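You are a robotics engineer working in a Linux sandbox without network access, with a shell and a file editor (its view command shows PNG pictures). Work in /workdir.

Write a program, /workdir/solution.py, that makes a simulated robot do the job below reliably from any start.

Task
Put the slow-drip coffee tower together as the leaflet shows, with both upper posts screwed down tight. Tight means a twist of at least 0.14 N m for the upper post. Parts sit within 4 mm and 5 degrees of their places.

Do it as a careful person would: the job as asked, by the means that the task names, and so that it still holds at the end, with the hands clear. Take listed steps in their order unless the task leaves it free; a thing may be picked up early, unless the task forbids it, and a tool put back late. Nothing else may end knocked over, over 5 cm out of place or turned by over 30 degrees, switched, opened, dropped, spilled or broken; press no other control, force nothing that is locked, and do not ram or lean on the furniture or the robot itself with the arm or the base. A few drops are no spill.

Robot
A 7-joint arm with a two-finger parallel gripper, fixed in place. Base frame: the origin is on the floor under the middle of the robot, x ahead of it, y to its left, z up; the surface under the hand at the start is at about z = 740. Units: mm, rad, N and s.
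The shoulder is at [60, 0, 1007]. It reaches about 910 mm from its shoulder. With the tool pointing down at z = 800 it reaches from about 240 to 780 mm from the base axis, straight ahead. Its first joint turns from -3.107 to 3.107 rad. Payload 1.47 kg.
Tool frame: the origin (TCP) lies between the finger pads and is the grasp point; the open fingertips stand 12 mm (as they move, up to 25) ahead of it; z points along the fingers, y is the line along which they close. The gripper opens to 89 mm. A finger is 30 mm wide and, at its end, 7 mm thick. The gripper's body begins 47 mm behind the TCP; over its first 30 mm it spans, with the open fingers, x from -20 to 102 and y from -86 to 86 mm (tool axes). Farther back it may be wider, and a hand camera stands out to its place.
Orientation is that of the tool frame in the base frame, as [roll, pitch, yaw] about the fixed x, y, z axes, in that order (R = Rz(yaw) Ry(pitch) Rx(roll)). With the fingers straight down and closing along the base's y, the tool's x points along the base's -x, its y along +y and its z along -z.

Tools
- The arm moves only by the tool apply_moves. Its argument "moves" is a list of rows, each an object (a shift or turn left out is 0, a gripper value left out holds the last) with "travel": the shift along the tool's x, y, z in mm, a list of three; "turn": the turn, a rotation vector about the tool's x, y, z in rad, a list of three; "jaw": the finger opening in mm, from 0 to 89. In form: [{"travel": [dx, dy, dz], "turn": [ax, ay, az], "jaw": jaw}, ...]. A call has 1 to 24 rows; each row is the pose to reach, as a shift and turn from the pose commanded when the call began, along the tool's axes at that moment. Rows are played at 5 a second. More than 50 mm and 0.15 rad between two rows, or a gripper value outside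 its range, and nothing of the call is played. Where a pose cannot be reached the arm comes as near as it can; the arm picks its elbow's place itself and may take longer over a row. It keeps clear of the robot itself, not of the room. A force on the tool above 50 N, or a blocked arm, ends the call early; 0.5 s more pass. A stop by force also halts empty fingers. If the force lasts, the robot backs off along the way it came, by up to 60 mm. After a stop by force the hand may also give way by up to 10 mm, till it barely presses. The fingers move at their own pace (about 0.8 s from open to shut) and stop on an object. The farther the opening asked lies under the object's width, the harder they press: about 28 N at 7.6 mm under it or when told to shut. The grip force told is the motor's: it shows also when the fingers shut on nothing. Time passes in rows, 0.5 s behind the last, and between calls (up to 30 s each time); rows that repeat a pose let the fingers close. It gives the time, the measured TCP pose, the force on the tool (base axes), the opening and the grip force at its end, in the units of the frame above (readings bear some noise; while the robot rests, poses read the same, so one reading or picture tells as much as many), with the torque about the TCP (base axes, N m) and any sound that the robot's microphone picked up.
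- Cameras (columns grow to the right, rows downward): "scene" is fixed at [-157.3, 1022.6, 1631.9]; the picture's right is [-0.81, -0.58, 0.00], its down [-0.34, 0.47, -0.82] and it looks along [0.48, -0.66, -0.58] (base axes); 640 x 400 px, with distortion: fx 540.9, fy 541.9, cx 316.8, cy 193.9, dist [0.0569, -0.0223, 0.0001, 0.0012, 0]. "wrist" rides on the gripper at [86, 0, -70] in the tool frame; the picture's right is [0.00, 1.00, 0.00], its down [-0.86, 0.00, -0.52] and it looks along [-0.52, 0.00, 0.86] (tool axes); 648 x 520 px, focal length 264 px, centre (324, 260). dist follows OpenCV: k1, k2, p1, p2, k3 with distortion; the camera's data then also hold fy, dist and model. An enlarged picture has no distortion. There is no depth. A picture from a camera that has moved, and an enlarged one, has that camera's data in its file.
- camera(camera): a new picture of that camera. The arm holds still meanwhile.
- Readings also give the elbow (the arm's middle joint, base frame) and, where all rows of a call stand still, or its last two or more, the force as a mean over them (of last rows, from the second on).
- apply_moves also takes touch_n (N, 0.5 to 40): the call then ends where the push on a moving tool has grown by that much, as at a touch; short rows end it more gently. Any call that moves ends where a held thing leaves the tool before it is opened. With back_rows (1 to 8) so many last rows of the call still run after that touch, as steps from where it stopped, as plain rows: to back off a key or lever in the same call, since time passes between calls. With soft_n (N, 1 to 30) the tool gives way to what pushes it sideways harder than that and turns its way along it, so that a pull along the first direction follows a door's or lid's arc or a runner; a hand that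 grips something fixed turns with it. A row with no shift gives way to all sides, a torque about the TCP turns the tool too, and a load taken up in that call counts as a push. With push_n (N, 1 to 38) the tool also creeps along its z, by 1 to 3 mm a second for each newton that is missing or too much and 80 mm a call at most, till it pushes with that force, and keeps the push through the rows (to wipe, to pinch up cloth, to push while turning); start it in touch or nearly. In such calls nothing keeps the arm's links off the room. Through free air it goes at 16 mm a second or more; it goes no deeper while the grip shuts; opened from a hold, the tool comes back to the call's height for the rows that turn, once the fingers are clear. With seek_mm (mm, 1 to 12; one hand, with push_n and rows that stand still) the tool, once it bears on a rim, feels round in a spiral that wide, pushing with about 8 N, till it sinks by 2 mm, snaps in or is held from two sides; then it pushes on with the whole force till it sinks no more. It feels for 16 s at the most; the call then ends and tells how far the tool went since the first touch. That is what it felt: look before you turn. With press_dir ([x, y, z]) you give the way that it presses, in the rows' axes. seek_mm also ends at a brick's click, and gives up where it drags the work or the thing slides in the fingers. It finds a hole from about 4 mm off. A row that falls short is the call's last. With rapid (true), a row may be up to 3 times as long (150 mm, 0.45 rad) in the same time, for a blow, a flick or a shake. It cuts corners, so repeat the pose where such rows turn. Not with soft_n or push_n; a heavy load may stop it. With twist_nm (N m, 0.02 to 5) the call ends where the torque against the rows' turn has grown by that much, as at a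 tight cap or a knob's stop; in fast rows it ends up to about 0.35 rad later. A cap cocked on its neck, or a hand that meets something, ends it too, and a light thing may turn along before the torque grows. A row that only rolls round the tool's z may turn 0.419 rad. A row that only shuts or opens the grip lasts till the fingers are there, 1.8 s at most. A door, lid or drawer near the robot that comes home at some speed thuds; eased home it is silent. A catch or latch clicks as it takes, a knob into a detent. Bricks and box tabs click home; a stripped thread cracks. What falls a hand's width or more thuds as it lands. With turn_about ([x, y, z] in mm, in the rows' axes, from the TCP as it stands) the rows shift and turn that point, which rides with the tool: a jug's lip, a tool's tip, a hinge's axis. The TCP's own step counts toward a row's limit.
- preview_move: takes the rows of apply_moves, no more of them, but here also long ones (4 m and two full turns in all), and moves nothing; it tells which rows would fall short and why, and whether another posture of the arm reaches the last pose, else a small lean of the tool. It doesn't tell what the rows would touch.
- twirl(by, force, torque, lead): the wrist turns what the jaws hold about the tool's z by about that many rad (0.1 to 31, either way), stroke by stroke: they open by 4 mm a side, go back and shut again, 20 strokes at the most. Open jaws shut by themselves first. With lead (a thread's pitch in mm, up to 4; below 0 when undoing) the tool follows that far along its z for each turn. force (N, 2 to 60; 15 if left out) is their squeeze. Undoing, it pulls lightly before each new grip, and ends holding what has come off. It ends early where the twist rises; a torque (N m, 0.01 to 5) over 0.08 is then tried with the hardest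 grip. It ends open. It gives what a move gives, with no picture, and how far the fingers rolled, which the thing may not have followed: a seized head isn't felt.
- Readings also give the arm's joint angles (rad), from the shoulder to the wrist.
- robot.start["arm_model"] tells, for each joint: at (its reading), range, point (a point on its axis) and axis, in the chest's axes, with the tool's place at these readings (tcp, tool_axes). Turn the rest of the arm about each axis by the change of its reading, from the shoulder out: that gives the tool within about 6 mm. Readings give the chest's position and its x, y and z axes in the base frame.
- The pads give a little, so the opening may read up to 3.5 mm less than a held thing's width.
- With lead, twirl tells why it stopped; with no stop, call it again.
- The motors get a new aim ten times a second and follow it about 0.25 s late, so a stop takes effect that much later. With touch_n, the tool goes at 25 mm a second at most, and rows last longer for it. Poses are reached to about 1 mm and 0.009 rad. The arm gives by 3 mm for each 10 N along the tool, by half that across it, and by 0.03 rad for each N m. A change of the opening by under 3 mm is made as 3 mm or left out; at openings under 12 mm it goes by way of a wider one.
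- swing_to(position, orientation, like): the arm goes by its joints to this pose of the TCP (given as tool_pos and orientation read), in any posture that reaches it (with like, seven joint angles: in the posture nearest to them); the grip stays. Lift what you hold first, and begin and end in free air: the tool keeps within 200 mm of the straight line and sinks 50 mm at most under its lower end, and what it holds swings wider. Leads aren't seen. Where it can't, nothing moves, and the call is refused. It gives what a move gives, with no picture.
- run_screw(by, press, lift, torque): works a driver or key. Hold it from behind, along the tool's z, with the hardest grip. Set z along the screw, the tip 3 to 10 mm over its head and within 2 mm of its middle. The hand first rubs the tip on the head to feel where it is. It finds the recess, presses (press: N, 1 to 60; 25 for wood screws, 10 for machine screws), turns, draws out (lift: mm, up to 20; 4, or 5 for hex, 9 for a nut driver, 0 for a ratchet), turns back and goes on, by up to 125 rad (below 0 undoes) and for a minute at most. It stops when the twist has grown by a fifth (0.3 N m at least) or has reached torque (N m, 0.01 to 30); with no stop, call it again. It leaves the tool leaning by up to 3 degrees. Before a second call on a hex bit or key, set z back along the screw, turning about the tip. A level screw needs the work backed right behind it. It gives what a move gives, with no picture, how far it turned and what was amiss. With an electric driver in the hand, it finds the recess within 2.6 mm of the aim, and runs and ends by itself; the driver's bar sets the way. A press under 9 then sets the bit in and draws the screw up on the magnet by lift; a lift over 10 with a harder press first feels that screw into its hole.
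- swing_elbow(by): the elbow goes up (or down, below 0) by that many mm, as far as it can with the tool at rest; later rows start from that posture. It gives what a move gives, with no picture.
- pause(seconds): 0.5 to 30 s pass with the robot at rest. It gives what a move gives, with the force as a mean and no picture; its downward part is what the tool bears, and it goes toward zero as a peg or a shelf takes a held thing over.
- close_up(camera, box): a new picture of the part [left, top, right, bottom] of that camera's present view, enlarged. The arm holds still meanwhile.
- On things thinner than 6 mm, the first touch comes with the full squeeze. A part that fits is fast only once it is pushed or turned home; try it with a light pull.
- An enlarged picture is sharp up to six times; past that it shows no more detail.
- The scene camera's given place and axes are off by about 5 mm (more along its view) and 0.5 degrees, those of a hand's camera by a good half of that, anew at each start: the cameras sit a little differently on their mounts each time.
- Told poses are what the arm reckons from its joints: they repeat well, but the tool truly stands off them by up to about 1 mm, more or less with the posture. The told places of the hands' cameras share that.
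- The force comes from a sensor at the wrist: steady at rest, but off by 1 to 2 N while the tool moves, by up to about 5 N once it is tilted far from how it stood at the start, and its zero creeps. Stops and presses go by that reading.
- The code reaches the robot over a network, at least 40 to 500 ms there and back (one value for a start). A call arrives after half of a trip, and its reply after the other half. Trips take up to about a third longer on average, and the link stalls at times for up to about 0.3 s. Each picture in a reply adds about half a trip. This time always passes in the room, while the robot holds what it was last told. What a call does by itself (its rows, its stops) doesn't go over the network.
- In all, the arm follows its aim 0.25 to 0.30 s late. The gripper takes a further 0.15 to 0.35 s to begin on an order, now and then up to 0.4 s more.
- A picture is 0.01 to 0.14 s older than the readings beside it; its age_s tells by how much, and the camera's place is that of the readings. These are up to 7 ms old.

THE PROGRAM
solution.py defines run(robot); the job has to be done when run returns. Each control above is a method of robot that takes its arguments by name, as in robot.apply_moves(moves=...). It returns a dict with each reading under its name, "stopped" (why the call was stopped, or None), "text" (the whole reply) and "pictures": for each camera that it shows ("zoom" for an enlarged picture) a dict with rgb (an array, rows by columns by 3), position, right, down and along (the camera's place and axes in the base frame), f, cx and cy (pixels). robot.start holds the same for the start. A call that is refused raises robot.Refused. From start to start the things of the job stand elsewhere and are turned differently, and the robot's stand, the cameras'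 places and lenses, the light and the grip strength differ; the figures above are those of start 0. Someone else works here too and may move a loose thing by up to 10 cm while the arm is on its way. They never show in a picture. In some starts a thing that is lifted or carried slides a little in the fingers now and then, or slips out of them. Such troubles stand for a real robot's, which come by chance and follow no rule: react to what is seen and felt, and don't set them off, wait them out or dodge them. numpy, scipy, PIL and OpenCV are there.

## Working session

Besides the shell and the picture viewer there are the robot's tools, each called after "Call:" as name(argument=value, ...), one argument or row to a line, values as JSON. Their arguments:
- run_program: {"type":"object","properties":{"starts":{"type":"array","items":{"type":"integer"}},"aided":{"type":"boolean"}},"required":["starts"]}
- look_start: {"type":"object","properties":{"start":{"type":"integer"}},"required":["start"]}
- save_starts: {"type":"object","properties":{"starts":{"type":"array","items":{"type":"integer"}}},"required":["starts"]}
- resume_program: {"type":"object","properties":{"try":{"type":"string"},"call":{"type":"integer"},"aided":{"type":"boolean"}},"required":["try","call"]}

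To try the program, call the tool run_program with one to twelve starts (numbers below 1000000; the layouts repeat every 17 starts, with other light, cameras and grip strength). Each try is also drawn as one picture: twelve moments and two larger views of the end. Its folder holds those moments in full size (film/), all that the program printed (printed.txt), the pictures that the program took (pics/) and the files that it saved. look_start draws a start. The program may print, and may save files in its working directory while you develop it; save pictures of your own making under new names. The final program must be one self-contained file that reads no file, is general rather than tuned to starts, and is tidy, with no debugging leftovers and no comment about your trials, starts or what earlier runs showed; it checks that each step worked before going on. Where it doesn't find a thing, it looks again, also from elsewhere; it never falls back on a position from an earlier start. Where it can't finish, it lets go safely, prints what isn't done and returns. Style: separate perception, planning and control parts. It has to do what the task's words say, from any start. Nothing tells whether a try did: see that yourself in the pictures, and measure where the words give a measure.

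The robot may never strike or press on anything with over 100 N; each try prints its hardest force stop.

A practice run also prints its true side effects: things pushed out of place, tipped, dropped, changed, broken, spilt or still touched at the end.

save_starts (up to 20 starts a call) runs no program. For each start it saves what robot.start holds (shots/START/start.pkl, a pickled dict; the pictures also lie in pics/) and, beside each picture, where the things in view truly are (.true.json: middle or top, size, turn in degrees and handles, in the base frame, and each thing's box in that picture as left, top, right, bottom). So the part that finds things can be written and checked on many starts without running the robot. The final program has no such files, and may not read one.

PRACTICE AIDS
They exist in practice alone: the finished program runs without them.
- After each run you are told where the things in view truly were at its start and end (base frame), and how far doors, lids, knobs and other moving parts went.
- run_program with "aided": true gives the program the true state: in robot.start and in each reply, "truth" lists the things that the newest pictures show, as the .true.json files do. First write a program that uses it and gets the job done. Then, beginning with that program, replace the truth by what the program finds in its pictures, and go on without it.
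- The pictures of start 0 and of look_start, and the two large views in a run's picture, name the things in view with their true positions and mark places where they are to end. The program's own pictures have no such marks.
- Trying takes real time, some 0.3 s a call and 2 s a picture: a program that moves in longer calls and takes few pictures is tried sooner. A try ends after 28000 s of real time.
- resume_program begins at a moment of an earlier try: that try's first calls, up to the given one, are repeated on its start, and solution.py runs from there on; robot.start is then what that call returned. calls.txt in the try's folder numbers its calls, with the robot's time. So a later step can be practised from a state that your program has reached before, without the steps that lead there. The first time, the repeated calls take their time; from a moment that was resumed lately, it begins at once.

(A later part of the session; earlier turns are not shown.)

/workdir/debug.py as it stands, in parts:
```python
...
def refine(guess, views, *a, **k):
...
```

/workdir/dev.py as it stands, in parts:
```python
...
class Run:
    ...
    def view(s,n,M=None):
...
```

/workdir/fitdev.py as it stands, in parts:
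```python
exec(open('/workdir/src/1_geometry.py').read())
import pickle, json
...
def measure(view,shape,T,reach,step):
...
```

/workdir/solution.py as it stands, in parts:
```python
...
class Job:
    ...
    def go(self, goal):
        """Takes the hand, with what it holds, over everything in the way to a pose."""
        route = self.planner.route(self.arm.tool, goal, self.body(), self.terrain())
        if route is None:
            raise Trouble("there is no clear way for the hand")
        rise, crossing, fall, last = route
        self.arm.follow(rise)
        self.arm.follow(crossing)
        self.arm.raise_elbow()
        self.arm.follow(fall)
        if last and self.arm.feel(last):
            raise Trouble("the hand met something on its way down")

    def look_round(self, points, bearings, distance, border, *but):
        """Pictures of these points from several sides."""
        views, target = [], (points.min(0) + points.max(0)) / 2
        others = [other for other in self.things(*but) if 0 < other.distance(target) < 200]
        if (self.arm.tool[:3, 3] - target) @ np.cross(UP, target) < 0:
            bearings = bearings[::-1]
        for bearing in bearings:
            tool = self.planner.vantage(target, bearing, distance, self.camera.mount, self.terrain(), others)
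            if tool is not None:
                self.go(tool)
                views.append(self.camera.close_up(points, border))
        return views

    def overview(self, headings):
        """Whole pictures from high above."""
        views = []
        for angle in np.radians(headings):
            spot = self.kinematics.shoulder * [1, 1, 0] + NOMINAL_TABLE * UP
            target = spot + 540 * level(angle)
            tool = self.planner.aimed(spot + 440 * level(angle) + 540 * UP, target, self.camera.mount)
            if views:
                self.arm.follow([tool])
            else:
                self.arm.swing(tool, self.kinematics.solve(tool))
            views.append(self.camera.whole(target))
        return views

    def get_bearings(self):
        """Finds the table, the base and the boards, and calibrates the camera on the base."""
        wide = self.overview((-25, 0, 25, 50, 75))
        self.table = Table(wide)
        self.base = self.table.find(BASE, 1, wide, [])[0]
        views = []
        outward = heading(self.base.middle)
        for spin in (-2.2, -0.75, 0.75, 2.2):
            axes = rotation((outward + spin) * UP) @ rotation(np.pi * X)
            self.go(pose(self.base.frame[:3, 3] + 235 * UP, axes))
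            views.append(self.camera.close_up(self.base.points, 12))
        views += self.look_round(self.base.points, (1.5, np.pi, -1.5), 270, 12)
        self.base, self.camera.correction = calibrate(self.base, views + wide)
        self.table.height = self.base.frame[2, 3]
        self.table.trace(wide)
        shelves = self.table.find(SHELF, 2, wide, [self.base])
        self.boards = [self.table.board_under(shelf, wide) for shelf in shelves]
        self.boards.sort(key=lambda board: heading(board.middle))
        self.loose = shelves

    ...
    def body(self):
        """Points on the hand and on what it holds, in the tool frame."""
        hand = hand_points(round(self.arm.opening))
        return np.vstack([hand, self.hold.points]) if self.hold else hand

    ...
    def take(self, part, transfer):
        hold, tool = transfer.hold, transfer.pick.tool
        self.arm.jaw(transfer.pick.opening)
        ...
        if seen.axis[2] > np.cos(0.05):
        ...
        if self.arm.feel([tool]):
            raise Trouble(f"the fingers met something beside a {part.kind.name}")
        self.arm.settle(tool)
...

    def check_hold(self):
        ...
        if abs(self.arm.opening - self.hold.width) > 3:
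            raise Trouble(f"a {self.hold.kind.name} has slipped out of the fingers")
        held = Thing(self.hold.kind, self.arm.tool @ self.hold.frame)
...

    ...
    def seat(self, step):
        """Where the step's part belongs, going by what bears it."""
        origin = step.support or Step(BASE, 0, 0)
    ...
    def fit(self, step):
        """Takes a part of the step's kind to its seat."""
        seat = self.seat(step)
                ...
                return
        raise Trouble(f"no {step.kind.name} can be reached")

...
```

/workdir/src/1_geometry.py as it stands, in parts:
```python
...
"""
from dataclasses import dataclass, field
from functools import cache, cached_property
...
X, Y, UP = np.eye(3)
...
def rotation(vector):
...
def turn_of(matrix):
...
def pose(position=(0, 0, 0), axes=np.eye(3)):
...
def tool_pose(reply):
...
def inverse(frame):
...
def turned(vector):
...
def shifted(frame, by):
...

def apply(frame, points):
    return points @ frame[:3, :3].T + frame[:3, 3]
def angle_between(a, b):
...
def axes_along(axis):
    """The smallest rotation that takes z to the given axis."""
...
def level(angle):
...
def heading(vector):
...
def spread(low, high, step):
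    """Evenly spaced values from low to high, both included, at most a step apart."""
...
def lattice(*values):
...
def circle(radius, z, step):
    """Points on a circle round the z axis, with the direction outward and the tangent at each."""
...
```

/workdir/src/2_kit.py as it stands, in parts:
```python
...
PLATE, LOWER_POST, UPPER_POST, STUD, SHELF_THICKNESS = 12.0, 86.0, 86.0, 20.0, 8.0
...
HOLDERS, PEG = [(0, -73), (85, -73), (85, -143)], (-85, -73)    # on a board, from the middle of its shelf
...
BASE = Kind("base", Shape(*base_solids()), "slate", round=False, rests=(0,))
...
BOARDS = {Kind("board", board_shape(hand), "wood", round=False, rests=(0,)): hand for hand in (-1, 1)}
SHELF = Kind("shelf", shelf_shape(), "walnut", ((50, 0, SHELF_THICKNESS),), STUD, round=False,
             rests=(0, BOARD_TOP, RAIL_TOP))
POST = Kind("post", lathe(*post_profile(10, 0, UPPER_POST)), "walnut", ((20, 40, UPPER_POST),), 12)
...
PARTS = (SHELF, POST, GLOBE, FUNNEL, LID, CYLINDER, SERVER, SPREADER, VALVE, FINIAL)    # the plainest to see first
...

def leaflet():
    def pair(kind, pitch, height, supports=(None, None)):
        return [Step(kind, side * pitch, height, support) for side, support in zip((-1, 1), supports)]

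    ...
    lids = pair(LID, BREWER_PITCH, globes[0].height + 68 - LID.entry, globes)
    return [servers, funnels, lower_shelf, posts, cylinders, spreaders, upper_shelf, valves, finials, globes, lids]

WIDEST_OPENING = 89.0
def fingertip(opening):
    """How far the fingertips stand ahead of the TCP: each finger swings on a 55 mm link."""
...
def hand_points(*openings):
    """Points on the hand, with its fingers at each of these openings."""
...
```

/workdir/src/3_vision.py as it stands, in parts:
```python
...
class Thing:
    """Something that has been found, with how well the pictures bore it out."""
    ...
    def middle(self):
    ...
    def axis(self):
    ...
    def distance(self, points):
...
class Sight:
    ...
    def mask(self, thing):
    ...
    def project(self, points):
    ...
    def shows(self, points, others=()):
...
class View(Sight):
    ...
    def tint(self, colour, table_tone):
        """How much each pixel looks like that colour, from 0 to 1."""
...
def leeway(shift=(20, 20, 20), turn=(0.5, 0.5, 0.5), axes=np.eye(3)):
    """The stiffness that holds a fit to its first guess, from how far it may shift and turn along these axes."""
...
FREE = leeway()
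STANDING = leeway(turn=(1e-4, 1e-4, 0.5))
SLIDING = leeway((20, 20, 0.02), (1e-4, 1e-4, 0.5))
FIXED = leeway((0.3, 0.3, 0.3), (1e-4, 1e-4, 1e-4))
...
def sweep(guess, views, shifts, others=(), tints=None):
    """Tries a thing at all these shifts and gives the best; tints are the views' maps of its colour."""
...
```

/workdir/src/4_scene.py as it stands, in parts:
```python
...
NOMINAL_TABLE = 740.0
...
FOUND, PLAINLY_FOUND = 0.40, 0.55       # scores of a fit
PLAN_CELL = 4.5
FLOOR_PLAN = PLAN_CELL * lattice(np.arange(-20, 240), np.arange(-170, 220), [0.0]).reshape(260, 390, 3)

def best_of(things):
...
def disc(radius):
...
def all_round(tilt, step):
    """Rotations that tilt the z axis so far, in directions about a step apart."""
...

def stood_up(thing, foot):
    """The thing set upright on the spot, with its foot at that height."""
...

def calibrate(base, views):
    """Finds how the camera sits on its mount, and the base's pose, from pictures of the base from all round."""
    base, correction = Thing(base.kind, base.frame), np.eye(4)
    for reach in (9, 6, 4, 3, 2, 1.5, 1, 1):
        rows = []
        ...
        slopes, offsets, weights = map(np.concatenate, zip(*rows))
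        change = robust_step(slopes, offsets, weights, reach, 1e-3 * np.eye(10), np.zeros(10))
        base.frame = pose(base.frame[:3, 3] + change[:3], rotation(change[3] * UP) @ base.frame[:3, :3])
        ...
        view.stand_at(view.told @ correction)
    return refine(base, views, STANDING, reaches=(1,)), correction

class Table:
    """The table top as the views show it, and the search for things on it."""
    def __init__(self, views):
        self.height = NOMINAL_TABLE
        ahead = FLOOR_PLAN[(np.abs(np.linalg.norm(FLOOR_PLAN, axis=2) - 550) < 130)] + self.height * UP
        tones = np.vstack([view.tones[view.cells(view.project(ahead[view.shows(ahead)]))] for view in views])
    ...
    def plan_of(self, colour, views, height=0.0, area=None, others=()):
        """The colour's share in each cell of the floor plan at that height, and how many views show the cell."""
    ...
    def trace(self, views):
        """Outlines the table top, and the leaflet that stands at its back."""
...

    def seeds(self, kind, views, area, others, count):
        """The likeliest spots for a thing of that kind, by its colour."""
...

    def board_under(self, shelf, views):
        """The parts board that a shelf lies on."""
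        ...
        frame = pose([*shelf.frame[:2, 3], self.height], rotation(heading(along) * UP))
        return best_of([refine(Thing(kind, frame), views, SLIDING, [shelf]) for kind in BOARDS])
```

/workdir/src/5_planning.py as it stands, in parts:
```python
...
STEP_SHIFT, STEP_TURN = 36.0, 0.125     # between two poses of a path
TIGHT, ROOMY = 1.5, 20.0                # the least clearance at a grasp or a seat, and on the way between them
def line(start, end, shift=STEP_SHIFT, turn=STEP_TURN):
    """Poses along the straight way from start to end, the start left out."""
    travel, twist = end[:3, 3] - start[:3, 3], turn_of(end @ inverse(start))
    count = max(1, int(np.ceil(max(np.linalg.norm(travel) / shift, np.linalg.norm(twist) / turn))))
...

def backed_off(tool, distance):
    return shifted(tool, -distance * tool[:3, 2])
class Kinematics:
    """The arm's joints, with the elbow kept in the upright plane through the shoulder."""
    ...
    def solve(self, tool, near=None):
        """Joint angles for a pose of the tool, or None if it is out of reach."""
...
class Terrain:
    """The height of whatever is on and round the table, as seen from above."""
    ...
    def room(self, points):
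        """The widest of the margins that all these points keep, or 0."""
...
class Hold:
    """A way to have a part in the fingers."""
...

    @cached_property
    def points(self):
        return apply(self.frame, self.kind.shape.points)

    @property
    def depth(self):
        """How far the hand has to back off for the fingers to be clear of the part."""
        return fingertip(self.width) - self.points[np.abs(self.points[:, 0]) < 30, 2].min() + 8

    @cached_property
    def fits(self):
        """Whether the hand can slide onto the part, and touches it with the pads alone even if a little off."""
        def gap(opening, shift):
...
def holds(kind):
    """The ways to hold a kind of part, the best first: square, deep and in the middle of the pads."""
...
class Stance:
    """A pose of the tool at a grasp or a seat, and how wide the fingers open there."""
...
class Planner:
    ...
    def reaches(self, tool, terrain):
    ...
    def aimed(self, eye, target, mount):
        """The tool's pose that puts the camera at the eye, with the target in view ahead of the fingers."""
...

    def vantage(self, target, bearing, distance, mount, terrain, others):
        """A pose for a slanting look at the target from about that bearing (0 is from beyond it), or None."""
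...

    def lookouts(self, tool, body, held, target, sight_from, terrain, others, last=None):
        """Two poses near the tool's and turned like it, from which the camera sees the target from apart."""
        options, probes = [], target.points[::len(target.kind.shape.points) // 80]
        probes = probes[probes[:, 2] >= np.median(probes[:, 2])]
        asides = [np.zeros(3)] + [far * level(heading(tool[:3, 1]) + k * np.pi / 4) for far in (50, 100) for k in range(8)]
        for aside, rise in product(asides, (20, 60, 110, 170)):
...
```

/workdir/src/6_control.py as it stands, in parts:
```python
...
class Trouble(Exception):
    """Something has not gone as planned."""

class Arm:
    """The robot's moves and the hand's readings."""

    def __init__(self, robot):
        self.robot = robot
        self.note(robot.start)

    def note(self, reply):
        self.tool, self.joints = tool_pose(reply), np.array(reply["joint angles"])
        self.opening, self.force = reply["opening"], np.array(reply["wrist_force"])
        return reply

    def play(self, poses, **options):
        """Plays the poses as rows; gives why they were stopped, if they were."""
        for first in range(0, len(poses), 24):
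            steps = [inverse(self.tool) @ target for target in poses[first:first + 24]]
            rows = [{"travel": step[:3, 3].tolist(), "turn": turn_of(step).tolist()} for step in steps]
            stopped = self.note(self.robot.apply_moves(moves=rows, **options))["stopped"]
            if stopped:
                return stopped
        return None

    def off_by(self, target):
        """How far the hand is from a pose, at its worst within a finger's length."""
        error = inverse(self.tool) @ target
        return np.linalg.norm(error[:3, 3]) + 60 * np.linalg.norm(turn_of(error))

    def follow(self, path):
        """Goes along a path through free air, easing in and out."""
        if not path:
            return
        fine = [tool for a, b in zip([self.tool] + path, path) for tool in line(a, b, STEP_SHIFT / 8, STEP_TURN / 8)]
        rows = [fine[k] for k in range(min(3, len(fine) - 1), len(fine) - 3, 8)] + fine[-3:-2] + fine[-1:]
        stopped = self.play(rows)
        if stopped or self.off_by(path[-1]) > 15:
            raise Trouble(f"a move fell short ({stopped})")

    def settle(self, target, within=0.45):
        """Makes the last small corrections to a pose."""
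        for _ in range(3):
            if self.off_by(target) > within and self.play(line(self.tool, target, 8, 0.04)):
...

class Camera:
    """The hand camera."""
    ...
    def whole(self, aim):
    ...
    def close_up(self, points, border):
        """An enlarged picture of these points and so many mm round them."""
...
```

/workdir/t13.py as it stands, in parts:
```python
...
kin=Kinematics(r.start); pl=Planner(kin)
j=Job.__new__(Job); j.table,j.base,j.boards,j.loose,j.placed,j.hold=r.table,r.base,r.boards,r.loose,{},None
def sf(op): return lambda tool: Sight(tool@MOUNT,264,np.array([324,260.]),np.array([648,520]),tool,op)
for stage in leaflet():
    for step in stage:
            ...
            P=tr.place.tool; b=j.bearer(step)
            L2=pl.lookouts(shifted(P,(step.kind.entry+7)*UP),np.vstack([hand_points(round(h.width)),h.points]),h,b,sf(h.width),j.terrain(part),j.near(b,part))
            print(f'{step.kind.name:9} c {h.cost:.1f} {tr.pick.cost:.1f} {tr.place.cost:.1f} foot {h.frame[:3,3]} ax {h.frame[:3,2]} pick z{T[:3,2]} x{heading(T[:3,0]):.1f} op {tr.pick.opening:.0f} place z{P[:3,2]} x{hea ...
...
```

```bash
cd /workdir && cat > t14.py <<'EOF'
from dev import *
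r=Run(sys.argv[1],'survey'); V=[r.view(n) for n in range(12,24)]
things=[r.base]+r.boards+r.loose
for t in things:
    oth=[o for o in things if o is not t and o.distance(t.middle)<150]
    vs=sorted(V,key=lambda v:np.linalg.norm(v.aim-t.middle)-1e4*v.shows(t.middle[None])[0])[:4]
    f=refine(t,vs,FREE if t.kind.round else STANDING,oth,(2,1.5,1))
    singles=[refine(f,[v],leeway((1,1,1),(1e-4,)*3),oth,(1.5,1)) for v in vs]
    print(f'{t.kind.name:9} {t.score:.2f} -> {f.score:.2f} d {f.middle-t.middle}', ' '.join(f'{s.score:.2f}/{np.linalg.norm(s.middle-f.middle):.1f}' for s in singles), [round(v.focal/v.depth(t.middle),2) for v in vs])
EOF
python3 t14.py 010_start6; python3 t14.py 011_start0
```

```text
base      0.58 -> 0.50 d [-0.07  0.13  0.32] 0.55/0.9 0.54/0.2 0.54/0.5 0.60/0.4 [np.float64(1.35), np.float64(1.33), np.float64(1.33), np.float64(1.35)]
board     0.39 -> 0.36 d [-0.27 -0.18  0.12] 0.40/0.2 0.33/0.3 0.38/0.3 0.34/0.5 [np.float64(1.24), np.float64(1.21), np.float64(1.2), np.float64(1.23)]
board     0.41 -> 0.47 d [-0.09 -0.17 -0.09] 0.43/0.2 0.44/0.2 0.50/0.4 0.47/0.4 [np.float64(1.24), np.float64(1.21), np.float64(1.2), np.float64(1.22)]
shelf     0.67 -> 0.68 d [-0.    0.    0.01] 0.76/0.5 0.78/0.2 0.76/0.6 0.73/0.7 [np.float64(1.52), np.float64(1.24), np.float64(1.18), np.float64(1.32)]
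post      0.64 -> 0.60 d [-0.03 -0.   -0.16] 0.62/0.5 0.63/0.3 0.61/0.2 0.65/1.0 [np.float64(1.43), np.float64(1.31), np.float64(1.38), np.float64(1.61)]
post      0.63 -> 0.60 d [ 0.    0.02 -0.28] 0.67/0.8 0.71/0.2 0.65/0.3 0.62/0.5 [np.float64(1.46), np.float64(1.32), np.float64(1.37), np.float64(1.6)]
globe     0.61 -> 0.61 d [ 0.01  0.01 -0.  ] 0.69/0.4 0.70/0.3 0.68/0.0 0.64/1.3 [np.float64(1.47), np.float64(1.39), np.float64(1.26), np.float64(1.21)]
globe     0.54 -> 0.59 d [-0.13  0.39  0.04] 0.71/1.4 0.72/0.2 0.68/0.4 0.67/0.3 [np.float64(1.19), np.float64(1.19), np.float64(1.28), np.float64(1.4)]
funnel    0.68 -> 0.68 d [-0.  0.  0.] 0.74/0.9 0.81/0.2 0.79/0.5 0.79/0.6 [np.float64(1.09), np.float64(1.23), np.float64(1.27), np.float64(1.17)]
funnel    0.59 -> 0.60 d [-0.    0.02 -0.  ] 0.77/0.6 0.77/0.6 0.77/0.3 0.78/1.2 [np.float64(1.09), np.float64(1.17), np.float64(1.29), np.float64(1.33)]
lid       0.63 -> 0.61 d [ 0.02 -0.06  0.37] 0.70/0.8 0.68/0.2 0.75/0.4 0.70/0.7 [np.float64(1.21), np.float64(1.24), np.float64(1.25), np.float64(1.23)]
lid       0.56 -> 0.56 d [-0.17  0.04  0.83] 0.73/0.9 0.69/0.3 0.68/0.1 0.66/1.5 [np.float64(1.21), np.float64(1.24), np.float64(1.25), np.float64(1.22)]
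cylinder  0.57 -> 0.57 d [-0.02 -0.04 -0.01] 0.63/0.6 0.63/0.3 0.61/0.6 0.62/0.4 [np.float64(1.42), np.float64(1.32), np.float64(1.29), np.float64(1.34)]
cylinder  0.52 -> 0.52 d [-0.01  0.02  0.05] 0.60/0.5 0.60/0.4 0.59/0.2 0.58/1.3 [np.float64(1.42), np.float64(1.31), np.float64(1.28), np.float64(1.35)]
server    0.56 -> 0.52 d [ 0.02 -0.07  0.18] 0.61/0.7 0.58/0.2 0.60/0.3 0.54/0.7 [np.float64(1.12), np.float64(1.32), np.float64(1.29), np.float64(1.08)]
server    0.50 -> 0.48 d [-0.08 -0.07  0.6 ] 0.55/0.8 0.62/0.3 0.59/0.1 0.47/1.2 [np.float64(1.14), np.float64(1.32), np.float64(1.28), np.float64(1.07)]
spreader  0.57 -> 0.55 d [ 0.07 -0.09  0.65] 0.51/0.7 0.59/0.3 0.65/0.5 0.68/0.4 [np.float64(1.15), np.float64(1.2), np.float64(1.28), np.float64(1.34)]
spreader  0.51 -> 0.51 d [-0.09 -0.18  0.96] 0.61/0.8 0.57/0.6 0.51/0.3 0.57/0.5 [np.float64(1.12), np.float64(1.11), np.float64(1.28), np.float64(1.54)]
valve     0.57 -> 0.56 d [ 0.38 -0.09  0.36] 0.55/0.5 0.54/0.1 0.62/0.2 0.53/0.5 [np.float64(0.99), np.float64(1.25), np.float64(1.29), np.float64(1.04)]
valve     0.53 -> 0.54 d [-0.13  0.29  0.08] 0.54/0.4 0.54/0.4 0.60/0.2 0.52/0.6 [np.float64(1.17), np.float64(1.31), np.float64(1.2), np.float64(0.98)]
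finial    0.59 -> 0.56 d [-0.23  0.18 -0.55] 0.56/0.3 0.55/0.1 0.45/0.1 0.45/0.1 [np.float64(1.04), np.float64(1.13), np.float64(1.3), np.float64(1.43)]
finial    0.54 -> 0.54 d [ 0.01 -0.04  0.01] 0.50/0.1 0.64/0.2 0.53/0.2 0.40/0.7 [np.float64(1.03), np.float64(1.11), np.float64(1.31), np.float64(1.46)]
base      0.60 -> 0.62 d [ 0.02 -0.04  0.06] 0.59/0.2 0.59/0.2 0.60/0.2 0.63/0.3 [np.float64(1.38), np.float64(1.29), np.float64(1.28), np.float64(1.37)]
board     0.52 -> 0.54 d [ 0.03 -0.08 -1.06] 0.51/0.1 0.51/0.2 0.58/0.2 0.47/0.1 [np.float64(1.29), np.float64(1.16), np.float64(1.15), np.float64(1.26)]
board     0.42 -> 0.51 d [-0.13 -0.02 -0.72] 0.47/0.2 0.44/0.1 0.52/0.1 0.43/0.1 [np.float64(1.26), np.float64(1.2), np.float64(1.19), np.float64(1.23)]
shelf     0.84 -> 0.81 d [-0.    0.    0.02] 0.74/0.1 0.74/0.2 0.79/0.2 0.77/0.1 [np.float64(1.63), np.float64(1.3), np.float64(1.16), np.float64(1.41)]
shelf     0.78 -> 0.81 d [-0.19 -0.15  0.51] 0.75/0.1 0.75/0.1 0.76/0.3 0.77/0.2 [np.float64(1.55), np.float64(1.24), np.float64(1.16), np.float64(1.29)]
post      0.75 -> 0.75 d [ 0. -0. -0.] 0.73/0.2 0.70/0.1 0.66/0.1 0.67/0.2 [np.float64(1.52), np.float64(1.29), np.float64(1.42), np.float64(1.67)]
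post      0.74 -> 0.71 d [ 0.06  0.05 -0.37] 0.73/0.2 0.66/0.2 0.66/0.1 0.60/0.3 [np.float64(1.5), np.float64(1.32), np.float64(1.36), np.float64(1.61)]
globe     0.70 -> 0.68 d [-0.16 -0.23  0.41] 0.62/0.1 0.70/0.2 0.72/0.2 0.63/0.2 [np.float64(1.44), np.float64(1.38), np.float64(1.26), np.float64(1.18)]
globe     0.67 -> 0.67 d [ 0.01 -0.02 -0.01] 0.56/0.1 0.64/0.1 0.73/0.4 0.68/0.3 [np.float64(1.31), np.float64(1.3), np.float64(1.02), np.float64(1.03)]
funnel    0.86 -> 0.82 d [-0.02 -0.01  0.01] 0.76/0.1 0.80/0.1 0.78/0.2 0.80/0.1 [np.float64(1.09), np.float64(1.1), np.float64(1.14), np.float64(1.12)]
funnel    0.85 -> 0.81 d [ 0.01 -0.03  0.23] 0.79/0.2 0.78/0.3 0.81/0.2 0.79/0.2 [np.float64(1.05), np.float64(1.15), np.float64(1.3), np.float64(1.35)]
lid       0.79 -> 0.75 d [-0.01  0.03 -0.23] 0.74/0.1 0.73/0.1 0.70/0.2 0.71/0.1 [np.float64(1.24), np.float64(1.16), np.float64(1.18), np.float64(1.25)]
lid       0.77 -> 0.74 d [-0.06 -0.01  0.15] 0.70/0.1 0.71/0.1 0.74/0.2 0.71/0.2 [np.float64(1.22), np.float64(1.23), np.float64(1.24), np.float64(1.24)]
cylinder  0.68 -> 0.66 d [0.06 0.08 0.26] 0.66/0.2 0.60/0.1 0.60/0.4 0.73/0.3 [np.float64(1.33), np.float64(1.11), np.float64(1.44), np.float64(1.75)]
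cylinder  0.66 -> 0.65 d [-0.07  0.05  0.46] 0.66/0.3 0.62/0.3 0.67/0.3 0.61/0.2 [np.float64(1.44), np.float64(1.31), np.float64(1.27), np.float64(1.33)]
server    0.60 -> 0.56 d [ 0.   -0.01 -0.21] 0.56/0.1 0.60/0.2 0.58/0.3 0.52/0.3 [np.float64(1.07), np.float64(1.3), np.float64(1.29), np.float64(1.06)]
server    0.57 -> 0.55 d [-0.08 -0.05 -0.7 ] 0.51/0.0 0.61/0.1 0.52/0.3 0.51/0.1 [np.float64(1.07), np.float64(1.16), np.float64(1.08), np.float64(1.0)]
spreader  0.69 -> 0.65 d [ 0.03  0.01 -0.07] 0.67/0.1 0.62/0.2 0.61/0.3 0.62/0.3 [np.float64(1.11), np.float64(1.01), np.float64(1.35), np.float64(1.49)]
spreader  0.55 -> 0.55 d [ 0.12  0.07 -0.18] 0.47/0.1 0.00/0.0 0.00/0.0 0.60/0.0 [np.float64(1.14), np.float64(2.07), np.float64(1.26), np.float64(1.48)]
valve     0.68 -> 0.67 d [0.11 0.49 0.33] 0.58/0.1 0.58/0.1 0.66/0.1 0.69/0.2 [np.float64(1.23), np.float64(1.27), np.float64(0.99), np.float64(0.98)]
valve     0.65 -> 0.61 d [-0.04 -0.    0.49] 0.52/0.1 0.61/0.1 0.57/0.2 0.63/0.3 [np.float64(1.18), np.float64(1.26), np.float64(1.24), np.float64(1.14)]
finial    0.66 -> 0.63 d [-0.64  0.34 -0.46] 0.60/0.2 0.57/0.2 0.54/0.2 0.63/0.2 [np.float64(1.11), np.float64(1.1), np.float64(1.28), np.float64(1.59)]
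finial    0.64 -> 0.64 d [0.04 0.   0.  ] 0.65/0.1 0.51/0.1 0.68/0.2 0.50/0.3 [np.float64(1.41), np.float64(1.11), np.float64(1.31), np.float64(1.71)]
```

```bash
cd /workdir && python3 - <<'EOF'
p='src/1_geometry.py'; s=open(p).read()
s=s.replace("from dataclasses import dataclass, field","from dataclasses import dataclass")
s=s.replace('''def apply(frame, points):''','''def between(start, end, share):
    """The pose that share of the way from start to end."""
    turn = rotation(share * turn_of(end @ inverse(start)))
    return pose(start[:3, 3] + share * (end - start)[:3, 3], turn @ start[:3, :3])


def apply(frame, points):''')
open(p,'w').write(s)

p='src/2_kit.py'; s=open(p).read()
s=s.replace('''def leaflet():
''','''def leaflet():
    """The steps in the leaflet's order."""
''')
s=s.replace("    return [servers, funnels, lower_shelf, posts, cylinders, spreaders, upper_shelf, valves, finials, globes, lids]",
"    return servers + funnels + lower_shelf + posts + cylinders + spreaders + upper_shelf + valves + finials + globes + lids")
open(p,'w').write(s)

p='src/3_vision.py'; s=open(p).read()
s=s.replace('''    @property
    def pieces(self):''','''    @property
    def probes(self):
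        """A few points on the upper half."""
        points = self.points[::len(self.kind.shape.points) // 80]
        return points[points[:, 2] >= np.median(points[:, 2])]

    @property
    def pieces(self):''')
s+='''

def refit_in_hand(held, view):
    """Where a held thing is now: about where it was, unless the picture shows that it has slid or turned."""
    axes, grip = view.tool[:3, :3], view.tool[:3, 3] + fingertip(view.opening) / 2 * view.tool[:3, 2]
    fit = refine(held, [view], leeway((0.7, 0.5, 0.7), (0.005, 0.03, 0.005), axes), (), (3, 2, 1, 0.7))
    shifts, guesses = lattice(spread(-12, 12, 1.2), [0], spread(-2, 2, 2)) @ axes.T, []
    for pitch, slide in product(np.arange(-4, 5) * 0.12, np.arange(-10, 21, 5)):
        frame = pose(grip + slide * axes[:, 2], rotation(pitch * axes[:, 1])) @ shifted(held.frame, -grip)
        guesses.append(sweep(Thing(held.kind, frame), [view], shifts))
    guesses.sort(key=lambda guess: -guess.score)
    loose = leeway((5, 0.5, 5), (0.005, 0.2, 0.005), axes)
    slid = max((refine(guess, [view], loose, (), (3, 2, 1.5, 1, 0.7)) for guess in [fit] + guesses[:3]),
               key=lambda thing: thing.score)
    return slid if slid.score > fit.score + 0.06 else fit
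'''
open(p,'w').write(s)

p='src/4_scene.py'; s=open(p).read()
s=s.replace('''def calibrate(base, views):
    """Finds how the camera sits on its mount, and the base's pose, from pictures of the base from all round."""
    base, correction = Thing(base.kind, base.frame), np.eye(4)
''','''def calibrate(base, views, felt_height=None):
    """Finds how the camera sits on its mount, and the base's pose, from pictures of the base from all round."""
    base, correction, stiffness = Thing(base.kind, base.frame), np.eye(4), 1e-3 * np.eye(10)
    if felt_height:
        base.frame, stiffness[2, 2] = stood_up(base, felt_height).frame, 1e9
''')
s=s.replace("reach, 1e-3 * np.eye(10), np.zeros(10))","reach, stiffness, np.zeros(10))")
s=s.replace("    return refine(base, views, STANDING, reaches=(1,)), correction","    return base, correction")
s=s.replace("        self.height = NOMINAL_TABLE\n","        self.height, self.refuted = NOMINAL_TABLE, []\n")
i=s.index("    def seeds(self"); j=s.index("    def board_under")
s=s[:i]+'''    def seeds(self, kind, views, others, count):
        """The likeliest spots for a thing of that kind by its colour, each with its votes."""
        size = min(kind.shape.radius, 28 if kind.round else np.inf) / PLAN_CELL
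        area, votes = self.top & (self.surroundings < 15), np.zeros(self.top.shape, np.float32)
        for height in {kind.shape.middle[2] * kind.round + 5, 15}:
            share, seen = self.plan_of(kind.colour, views, height, area, others)
            votes = np.maximum(votes, cv2.GaussianBlur(share ** 2 * np.minimum(seen / 2, 1), (0, 0), 0.45 * size))
        peaks = (votes == cv2.dilate(votes, disc(0.6 * size))) & (votes > 0.02)
        return sorted(zip(FLOOR_PLAN[peaks], votes[peaks]), key=lambda seed: -seed[1])[:count]

    def search(self, kind, spot, views, attitudes, others):
        """The best fit near a spot, from first guesses in these attitudes."""
        spot, span = np.r_[spot[:2], self.height + 20], 8 + 0.22 * kind.shape.radius
        others = [other for other in others if other.distance(spot) < 150]
        views = sorted(views, key=lambda view: np.linalg.norm(view.aim - spot) - 1e4 * view.shows(spot[None])[0])[:4]
        step = max(2.5, 1.8 / np.mean([view.scale for view in views]), span / 12)
        tints, guesses = [view.tint(kind.colour, self.tone) for view in views], []
        for axes in attitudes:
            rests = kind.rests if axes[2, 2] > 0.999 else (0, 3.5, 7, 10, 14, 18)
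            guess = Thing(kind, pose(axes=axes))
            guess.frame = shifted(guess.frame, [*(spot - guess.middle)[:2], self.height - guess.points[:, 2].min()])
            shifts = lattice(spread(-span, span, step), spread(-span, span, step), rests)
            guesses.append(sweep(guess, views, shifts, others if len(attitudes) == 1 else (), tints))
        guesses.sort(key=lambda guess: -guess.score)
        fits = [refine(guess, views, FREE if kind.round else STANDING, others, (1.5 * step, step, 1.5, 1))
                for guess in guesses[:4] if guess.score > 0.8 * guesses[0].score]
        return best_of([self.judged(self.settled(fit, views, others), views, others) for fit in fits])

    def settled(self, fit, views, others):
        """The fit, or the thing upright on what is under it where the pictures bear that out about as well."""
        options = [fit]
        for rest in fit.kind.rests:
            if fit.axis[2] > 0.97 and abs(fit.frame[2, 3] - self.height - rest) < 5:
                options.append(refine(stood_up(fit, self.height + rest), views, RESTING, others, (2, 1)))
                options[-1].score += 0.04
        return best_of(options)

    def judged(self, fit, views, others):
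        """The fit, marked down where its colour is wrong, it was barely seen or it could not lie so."""
        inside = fit.points[::7]
        shown = [view.shows(inside, others) for view in views]
        shares = [view.tint(fit.kind.colour, self.tone)[view.cells(view.project(inside))][seen]
                  for view, seen in zip(views, shown)]
        fit.score *= min(1.0, 0.4 + 2 * np.concatenate(shares + [[0]]).mean())
        gaps = [fit.points[:, 2] - self.height] + [other.distance(fit.points) for other in others]
        doubts = [sum(seen.mean() > 0.3 for seen in shown) < 2,
                  fit.kind.round and min(gap.min() for gap in gaps) > 3,
                  any(np.mean(gap < -2.5) > 0.03 for gap in gaps),
                  any(np.linalg.norm(other.middle - fit.middle) < 12 for other in others)]
        doubts += [other.kind is fit.kind and np.abs(other.points - fit.points).mean() < 3 for other in self.refuted]
        fit.score *= 0.65 ** sum(doubts)
        return fit

    def find(self, kind, wanted, views, others, hints=()):
        """Up to so many things of that kind, apart from those that are known; the hints are tried first."""
        seeds = self.seeds(kind, views, [other for other in others if other.kind not in BOARDS], 2 * wanted + 4)
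        seeds = [(hint, 1.0) for hint in hints] + seeds
        found = []
        for (spot, _), (attitudes, _) in sorted(product(seeds, attitudes_of(kind)), key=lambda at: -at[0][1] * at[1][1]):
            plain = [thing for thing in found if thing.score > PLAINLY_FOUND]
            if len(plain) >= wanted:
                break
            if not any(np.linalg.norm((thing.middle - spot)[:2]) < kind.shape.radius * 0.7 for thing in plain):
                fit = self.search(kind, spot, views, attitudes, others)
                rivals = [thing for thing in found if np.mean(thing.distance(fit.points) < 1.5) > 0.1]
                if fit.score > max([FOUND] + [rival.score for rival in rivals]):
                    found = [thing for thing in found if thing not in rivals] + [fit]
        return sorted(found, key=lambda thing: -thing.score)[:wanted]

    def confirm(self, thing, views, others):
        """The thing as these views show it: refitted, as it was if they hardly show it, or None if it is gone."""
        views = [view for view in views if view.shows(thing.probes, others).mean() > 0.4]
        views = sorted(views, key=lambda view: np.linalg.norm(view.aim - thing.middle))[:4]
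        if len(views) < 2:
            return thing
        fit = refine(thing, views, STANDING if thing.axis[2] > 0.9999 or not thing.kind.round else FREE, others)
        return fit if fit.score > FOUND else None

'''+s[j:]
s=s.replace('''def stood_up(''','''@cache
def attitudes_of(kind):
    """The ways in which a thing may lie, in groups, each with how likely it is."""
    if not kind.round:
        return [([rotation(yaw * UP) for yaw in np.arange(0, np.pi, 0.04)], 1.0)]
    groups = {(0,): 1.0, (15, 30): 0.3, (45, 60, 75, 90, 105): 0.25, (125, 150, 180): 0.1}
    return [([axes for tilt in tilts for axes in all_round(np.radians(tilt), 0.27)], odds) for tilts, odds in groups.items()]


def stood_up(''')
s=s.replace("views, SLIDING, [shelf])","views, RESTING, [shelf])")
open(p,'w').write(s)
p='src/3_vision.py'; s=open(p).read()
s=s.replace("SLIDING = leeway((20, 20, 0.02), (1e-4, 1e-4, 0.5))","RESTING = leeway((20, 20, 0.2), (1e-4, 1e-4, 0.5))")
open(p,'w').write(s)

p='src/5_planning.py'; s=open(p).read()
i=s.index("    travel, twist = end"); j=s.index("def backed_off")
s=s[:i]+'''    length = max(np.linalg.norm((end - start)[:3, 3]) / shift, np.linalg.norm(turn_of(end @ inverse(start))) / turn)
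    return [between(start, end, share) for share in np.linspace(0, 1, max(1, int(np.ceil(length))) + 1)[1:]]


'''+s[j:]
s=s.replace('''        options, probes = [], target.points[::len(target.kind.shape.points) // 80]
        probes = probes[probes[:, 2] >= np.median(probes[:, 2])]
''','''        options, probes = [], target.probes
''')
open(p,'w').write(s)

p='src/6_control.py'; s=open(p).read()
i=s.index("class Arm:"); j=s.index("class Camera:")
s=s[:i]+'''class Arm:
    """The robot's moves and the hand's readings.

    Rows count from the pose last commanded, which the hand only reaches to within a millimetre. That pose,
    the aim, is reckoned from the rows sent and from the readings since the last stop.
    """

    def __init__(self, robot):
        self.robot = robot
        self.note(robot.start)
        self.reckon()

    def note(self, reply):
        self.tool, self.joints = tool_pose(reply), np.array(reply["joint angles"])
        self.opening, self.force = reply["opening"], np.array(reply["wrist_force"])
        return reply

    def reckon(self, sent=None):
        if sent is None or self.off_by(sent) > 3:
            self.aim, self.readings = self.tool, 1
        else:
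            self.readings = min(self.readings + 1, 8)
            self.aim = between(sent, self.tool, 1 / self.readings)

    def off_by(self, target):
        """How far the hand is from a pose, at its worst within a finger's length."""
        error = inverse(self.tool) @ target
        return np.linalg.norm(error[:3, 3]) + 60 * np.linalg.norm(turn_of(error))

    def play(self, poses, **options):
        """Plays the poses as rows; gives why they were stopped, if they were."""
        while poses:
            batch, poses = poses[:24], poses[24:]
            steps = [inverse(self.aim) @ target for target in batch]
            rows = [{"travel": step[:3, 3].tolist(), "turn": turn_of(step).tolist()} for step in steps]
            stopped = self.note(self.robot.apply_moves(moves=rows, **options))["stopped"]
            self.reckon(None if stopped else batch[-1])
            if stopped or (poses and self.off_by(batch[-1]) > 8):
                return stopped or "the arm lags behind"
        return None

    def follow(self, path):
        """Goes along a path through free air, easing in and out."""
        if not path:
            return
        fine = [tool for a, b in zip([self.aim] + path, path) for tool in line(a, b, STEP_SHIFT / 8, STEP_TURN / 8)]
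        rows = [fine[k] for k in range(min(3, len(fine) - 1), len(fine) - 3, 8)] + fine[-3:-2] + fine[-1:]
        stopped = self.play(rows)
        if stopped or self.off_by(path[-1]) > 15:
            raise Trouble(f"a move fell short ({stopped})")

    def feel(self, path, step=5.0, touch=6.0):
        """Goes slowly along a path; tells whether a touch stopped it."""
        rows = [tool for a, b in zip([self.aim] + path, path) for tool in line(a, b, step, 0.04)]
        return self.play(rows, touch_n=touch) is not None

    def lower(self, home):
        """Lowers the hand till it bears on something, giving way to lead-ins; tells how far short of home it is."""
        goal, short = shifted(home, -4 * UP), np.inf
        while True:
            self.feel([goal], 1.5, 5)
            before, short = short, (self.tool - home)[2, 3]
            if short < 1.5 or short > before - 0.7:
                return short
            goal[:2, 3] = self.tool[:2, 3]

    def jaw(self, opening):
        self.note(self.robot.apply_moves(moves=[{"jaw": float(opening)}]))

    def swing(self, tool, joints):
        angles = Rotation.from_matrix(tool[:3, :3]).as_euler("xyz")
        try:
            self.note(self.robot.swing_to(position=tool[:3, 3].tolist(), orientation=angles.tolist(), like=joints.tolist()))
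            self.reckon()
        except self.robot.Refused:
            self.unwind()
            self.follow([tool])

    def unwind(self):
        """Rolls the wrist back to the middle of its range."""
        self.follow([self.aim @ turned(-share * self.joints[6] * UP) for share in (0.5, 1.0)])

    def raise_elbow(self):
        if abs(np.sin(self.joints[1]) * np.sin(self.joints[2])) > 0.3:
            self.note(self.robot.swing_elbow(by=200.0))
            self.reckon()

    def twirl(self, **arguments):
        reply = self.note(self.robot.twirl(**arguments))
        self.reckon()
        return reply


'''+s[j:]
open(p,'w').write(s)
EOF
cat > src/7_job.py <<'EOF'


# ======================================================================================
# The job
# ======================================================================================

TIGHTENING_TORQUE, THREAD_PITCH, THREAD_LENGTH = 0.22, 1.0, 5.0
SEATED_WITHIN, UPRIGHT_WITHIN = 3.0, np.radians(4)
HOVER, MOST_TROUBLES = 7.0, 25
CLOSE_REACHES = (4, 3, 2, 1, 0.7)


class Workplace:
    """What is known to be where."""

    def __init__(self):
        self.table, self.base, self.boards, self.loose, self.placed = None, None, [], [], {}

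    def things(self, *but):
        return [thing for thing in (self.base, *self.boards, *self.loose, *self.placed.values())
                if thing is not None and thing not in but]

    def near(self, thing):
        return [other for other in self.things(thing) if other.distance(thing.middle) < 130 + thing.kind.shape.radius]

    def terrain(self, *but):
        return Terrain(self.table, self.things(*but))

    def missing(self, kind):
        return 2 - sum(thing.kind is kind for thing in self.things())

    def bearer(self, step):
        return self.placed.get(step.support, self.base)

    def seat(self, step):
        """Where the step's part belongs, going by what bears it."""
        along, height = (step.support.along, step.support.height) if step.support in self.placed else (0, 0)
        return self.bearer(step).frame @ pose([step.along - along, 0, step.height - height])

    def is_seated(self, step, part):
        off = part.middle - Thing(step.kind, self.seat(step)).middle
        return np.linalg.norm(off) < SEATED_WITHIN + THREAD_LENGTH * (step.kind is POST) and angle_between(
            part.axis, UP) < UPRIGHT_WITHIN

    def burdens(self, part):
        """The loose parts that lie on this one."""
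        return [other for other in self.loose if other is not part and other.middle[2] > part.middle[2]
                and part.distance(other.points - 3 * UP).min() < min(0, part.distance(other.points).min() - 1)]

    def move_tower(self, frame):
        if frame[:3, 0] @ self.base.frame[:3, 0] < 0:
            frame = frame @ turned(np.pi * UP)
        motion = frame @ inverse(self.base.frame)
        for thing in (self.base, *self.placed.values()):
            thing.frame = motion @ thing.frame

    def review(self, views):
        """Brings all this up to date from new views: refits what is there, strikes what is gone and seeks it."""
        base = self.table.confirm(self.base, views, self.near(self.base))
        for base in [base] if base else self.table.find(BASE, 1, views, []):
            self.move_tower(base.frame)
        self.boards = [self.table.confirm(board, views, self.near(board)) or board for board in self.boards]
        hints = []
        for thing in self.loose + list(self.placed.values()):
            seen = self.table.confirm(thing, views, self.near(thing))
            if seen:
                thing.frame = seen.frame
            else:
                hints.append(thing)
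        self.loose = [thing for thing in self.loose if thing not in hints]
        self.placed = {step: thing for step, thing in self.placed.items() if thing not in hints}
        for kind in filter(self.missing, PARTS):
            spots = [thing.middle for thing in hints if thing.kind is kind]
            if kind is POST:
                pegs = [apply(board.frame, np.array([BOARDS[board.kind] * PEG[0], PEG[1], 0])) for board in self.boards]
                spots += [peg for peg in pegs if all(thing.distance(peg + 50 * UP) > 0 for thing in self.loose)]
            found = self.table.find(kind, self.missing(kind), views, self.things(), spots)
            self.loose += found
            if kind is SHELF and len(self.boards) < 2:
                boards = [self.table.board_under(shelf, views) for shelf in found]
                self.boards += [board for board in boards if board.score > 0.6 * FOUND]


class Job:
    def __init__(self, robot):
        self.arm, self.kinematics, self.place = Arm(robot), Kinematics(robot.start), Workplace()
        self.camera, self.planner = Camera(robot, self.arm), Planner(self.kinematics)
        self.steps, self.tight = leaflet(), set()
        self.hold, self.taken_from, self.focus = None, None, None

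    # ---- getting about

    def body(self):
        """Points on the hand and on what it holds, in the tool frame."""
        hand = hand_points(round(self.arm.opening))
        return np.vstack([hand, self.hold.points]) if self.hold else hand

    def go(self, goal):
        """Takes the hand, with what it holds, over everything in the way to a pose."""
        route = self.planner.route(self.arm.aim, goal, self.body(), self.place.terrain())
        if route is None:
            raise Trouble("there is no clear way for the hand")
        rise, crossing, fall, last = route
        self.arm.follow(rise)
        self.arm.follow(crossing)
        self.arm.raise_elbow()
        self.arm.follow(fall)
        if last and self.arm.feel(last):
            raise Trouble("the hand met something on its way down")

    def high_above(self, angle):
        """A pose for a wide view in that direction from the robot, and the spot that it looks at."""
        foot = self.kinematics.shoulder * [1, 1, 0] + NOMINAL_TABLE * UP
        target = foot + 540 * level(angle)
        return self.planner.aimed(foot + 440 * level(angle) + 540 * UP, target, self.camera.mount), target

    def withdraw(self):
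        """Takes the hand up and away from everything."""
        tool = self.high_above(heading(self.arm.tool[:3, 3] - self.kinematics.shoulder))[0]
        try:
            self.go(tool)
        except Trouble:
            self.arm.feel([shifted(self.arm.aim, max(0, tool[2, 3] - 60 - self.arm.aim[2, 3]) * UP)], touch=10)
            self.arm.swing(tool, self.kinematics.solve(tool))

    # ---- looking

    def overview(self, headings):
        """Whole pictures from high above."""
        views = []
        for angle in np.radians(headings):
            tool, target = self.high_above(angle)
            if views:
                self.arm.follow([tool])
            else:
                self.arm.swing(tool, self.kinematics.solve(tool))
            views.append(self.camera.whole(target))
        return views

    def look_round(self, points, bearings, distance, border):
        """Pictures of these points from several sides."""
        views, target = [], (points.min(0) + points.max(0)) / 2
        if (self.arm.tool[:3, 3] - target) @ np.cross(UP, target) < 0:
            bearings = bearings[::-1]
        for bearing in bearings:
            tool = self.planner.vantage(target, bearing, distance, self.camera.mount, self.place.terrain())
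            if tool is not None:
                self.go(tool)
                views.append(self.camera.close_up(points, border))
        return views

    def look_at(self, thing, tool, last=None):
        """Refits a thing from two close pictures, taken with the hand near this pose and turned like it."""
        views, others = [], self.place.near(thing)
        for lookout in self.planner.lookouts(tool, self.body(), self.hold, thing, self.camera.sight_from,
                                             self.place.terrain(), others, last):
            self.go(lookout)
            views.append(self.camera.close_up(thing.points, 15))
            if self.hold:
                views[-1].mask(Thing(self.hold.kind, self.arm.tool @ self.hold.frame))
        seen = measure(thing, views, others)
        if seen is None:
            self.focus = thing.middle
            self.place.table.refuted.append(Thing(thing.kind, thing.frame))
            raise Trouble(f"a {thing.kind.name} is not where it was")
        return seen

    def get_bearings(self):
        """Finds the table, the base and the boards, and calibrates the camera on the base."""
        place, wide = self.place, []
        for headings in ((-25, 0, 25, 50, 75), (62, 37, 12, -12, -37, -62)):
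            wide += self.overview(headings)
            place.table = Table(wide)
            bases = place.table.find(BASE, 1, wide, [])
            if bases:
                break
        else:
            raise Trouble("the base is nowhere to be seen")
        place.base, views = bases[0], []
        for spin in (-2.2, -0.75, 0.75, 2.2):
            axes = rotation((heading(place.base.middle) + spin) * UP) @ rotation(np.pi * X)
            self.go(pose(place.base.frame[:3, 3] + 235 * UP, axes))
            views.append(self.camera.close_up(place.base.points, 12))
        views += self.look_round(place.base.points, (1.5, np.pi, -1.5), 270, 12) + wide
        place.base = calibrate(place.base, views)[0]
        place.base, self.camera.correction = calibrate(place.base, views, self.feel_plate() - PLATE)
        place.table.height = place.base.frame[2, 3]
        place.table.trace(wide)
        place.loose = place.table.find(SHELF, 2, wide, [place.base])
        boards = [place.table.board_under(shelf, wide) for shelf in place.loose]
        place.boards = [board for board in boards if board.score > 0.6 * FOUND]

    def feel_plate(self):
        """The height of the base's plate, from a light touch with the shut fingers."""
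        base = self.place.base.frame
        across = base[:3, 1] * np.sign(base[:3, 1] @ base[:3, 3])
        tool = pose(base[:3, 3] + (PLATE + fingertip(0)) * UP, rotation(heading(across) * UP) @ rotation(np.pi * X))
        self.arm.jaw(0)
        self.go(shifted(tool, 8 * UP))
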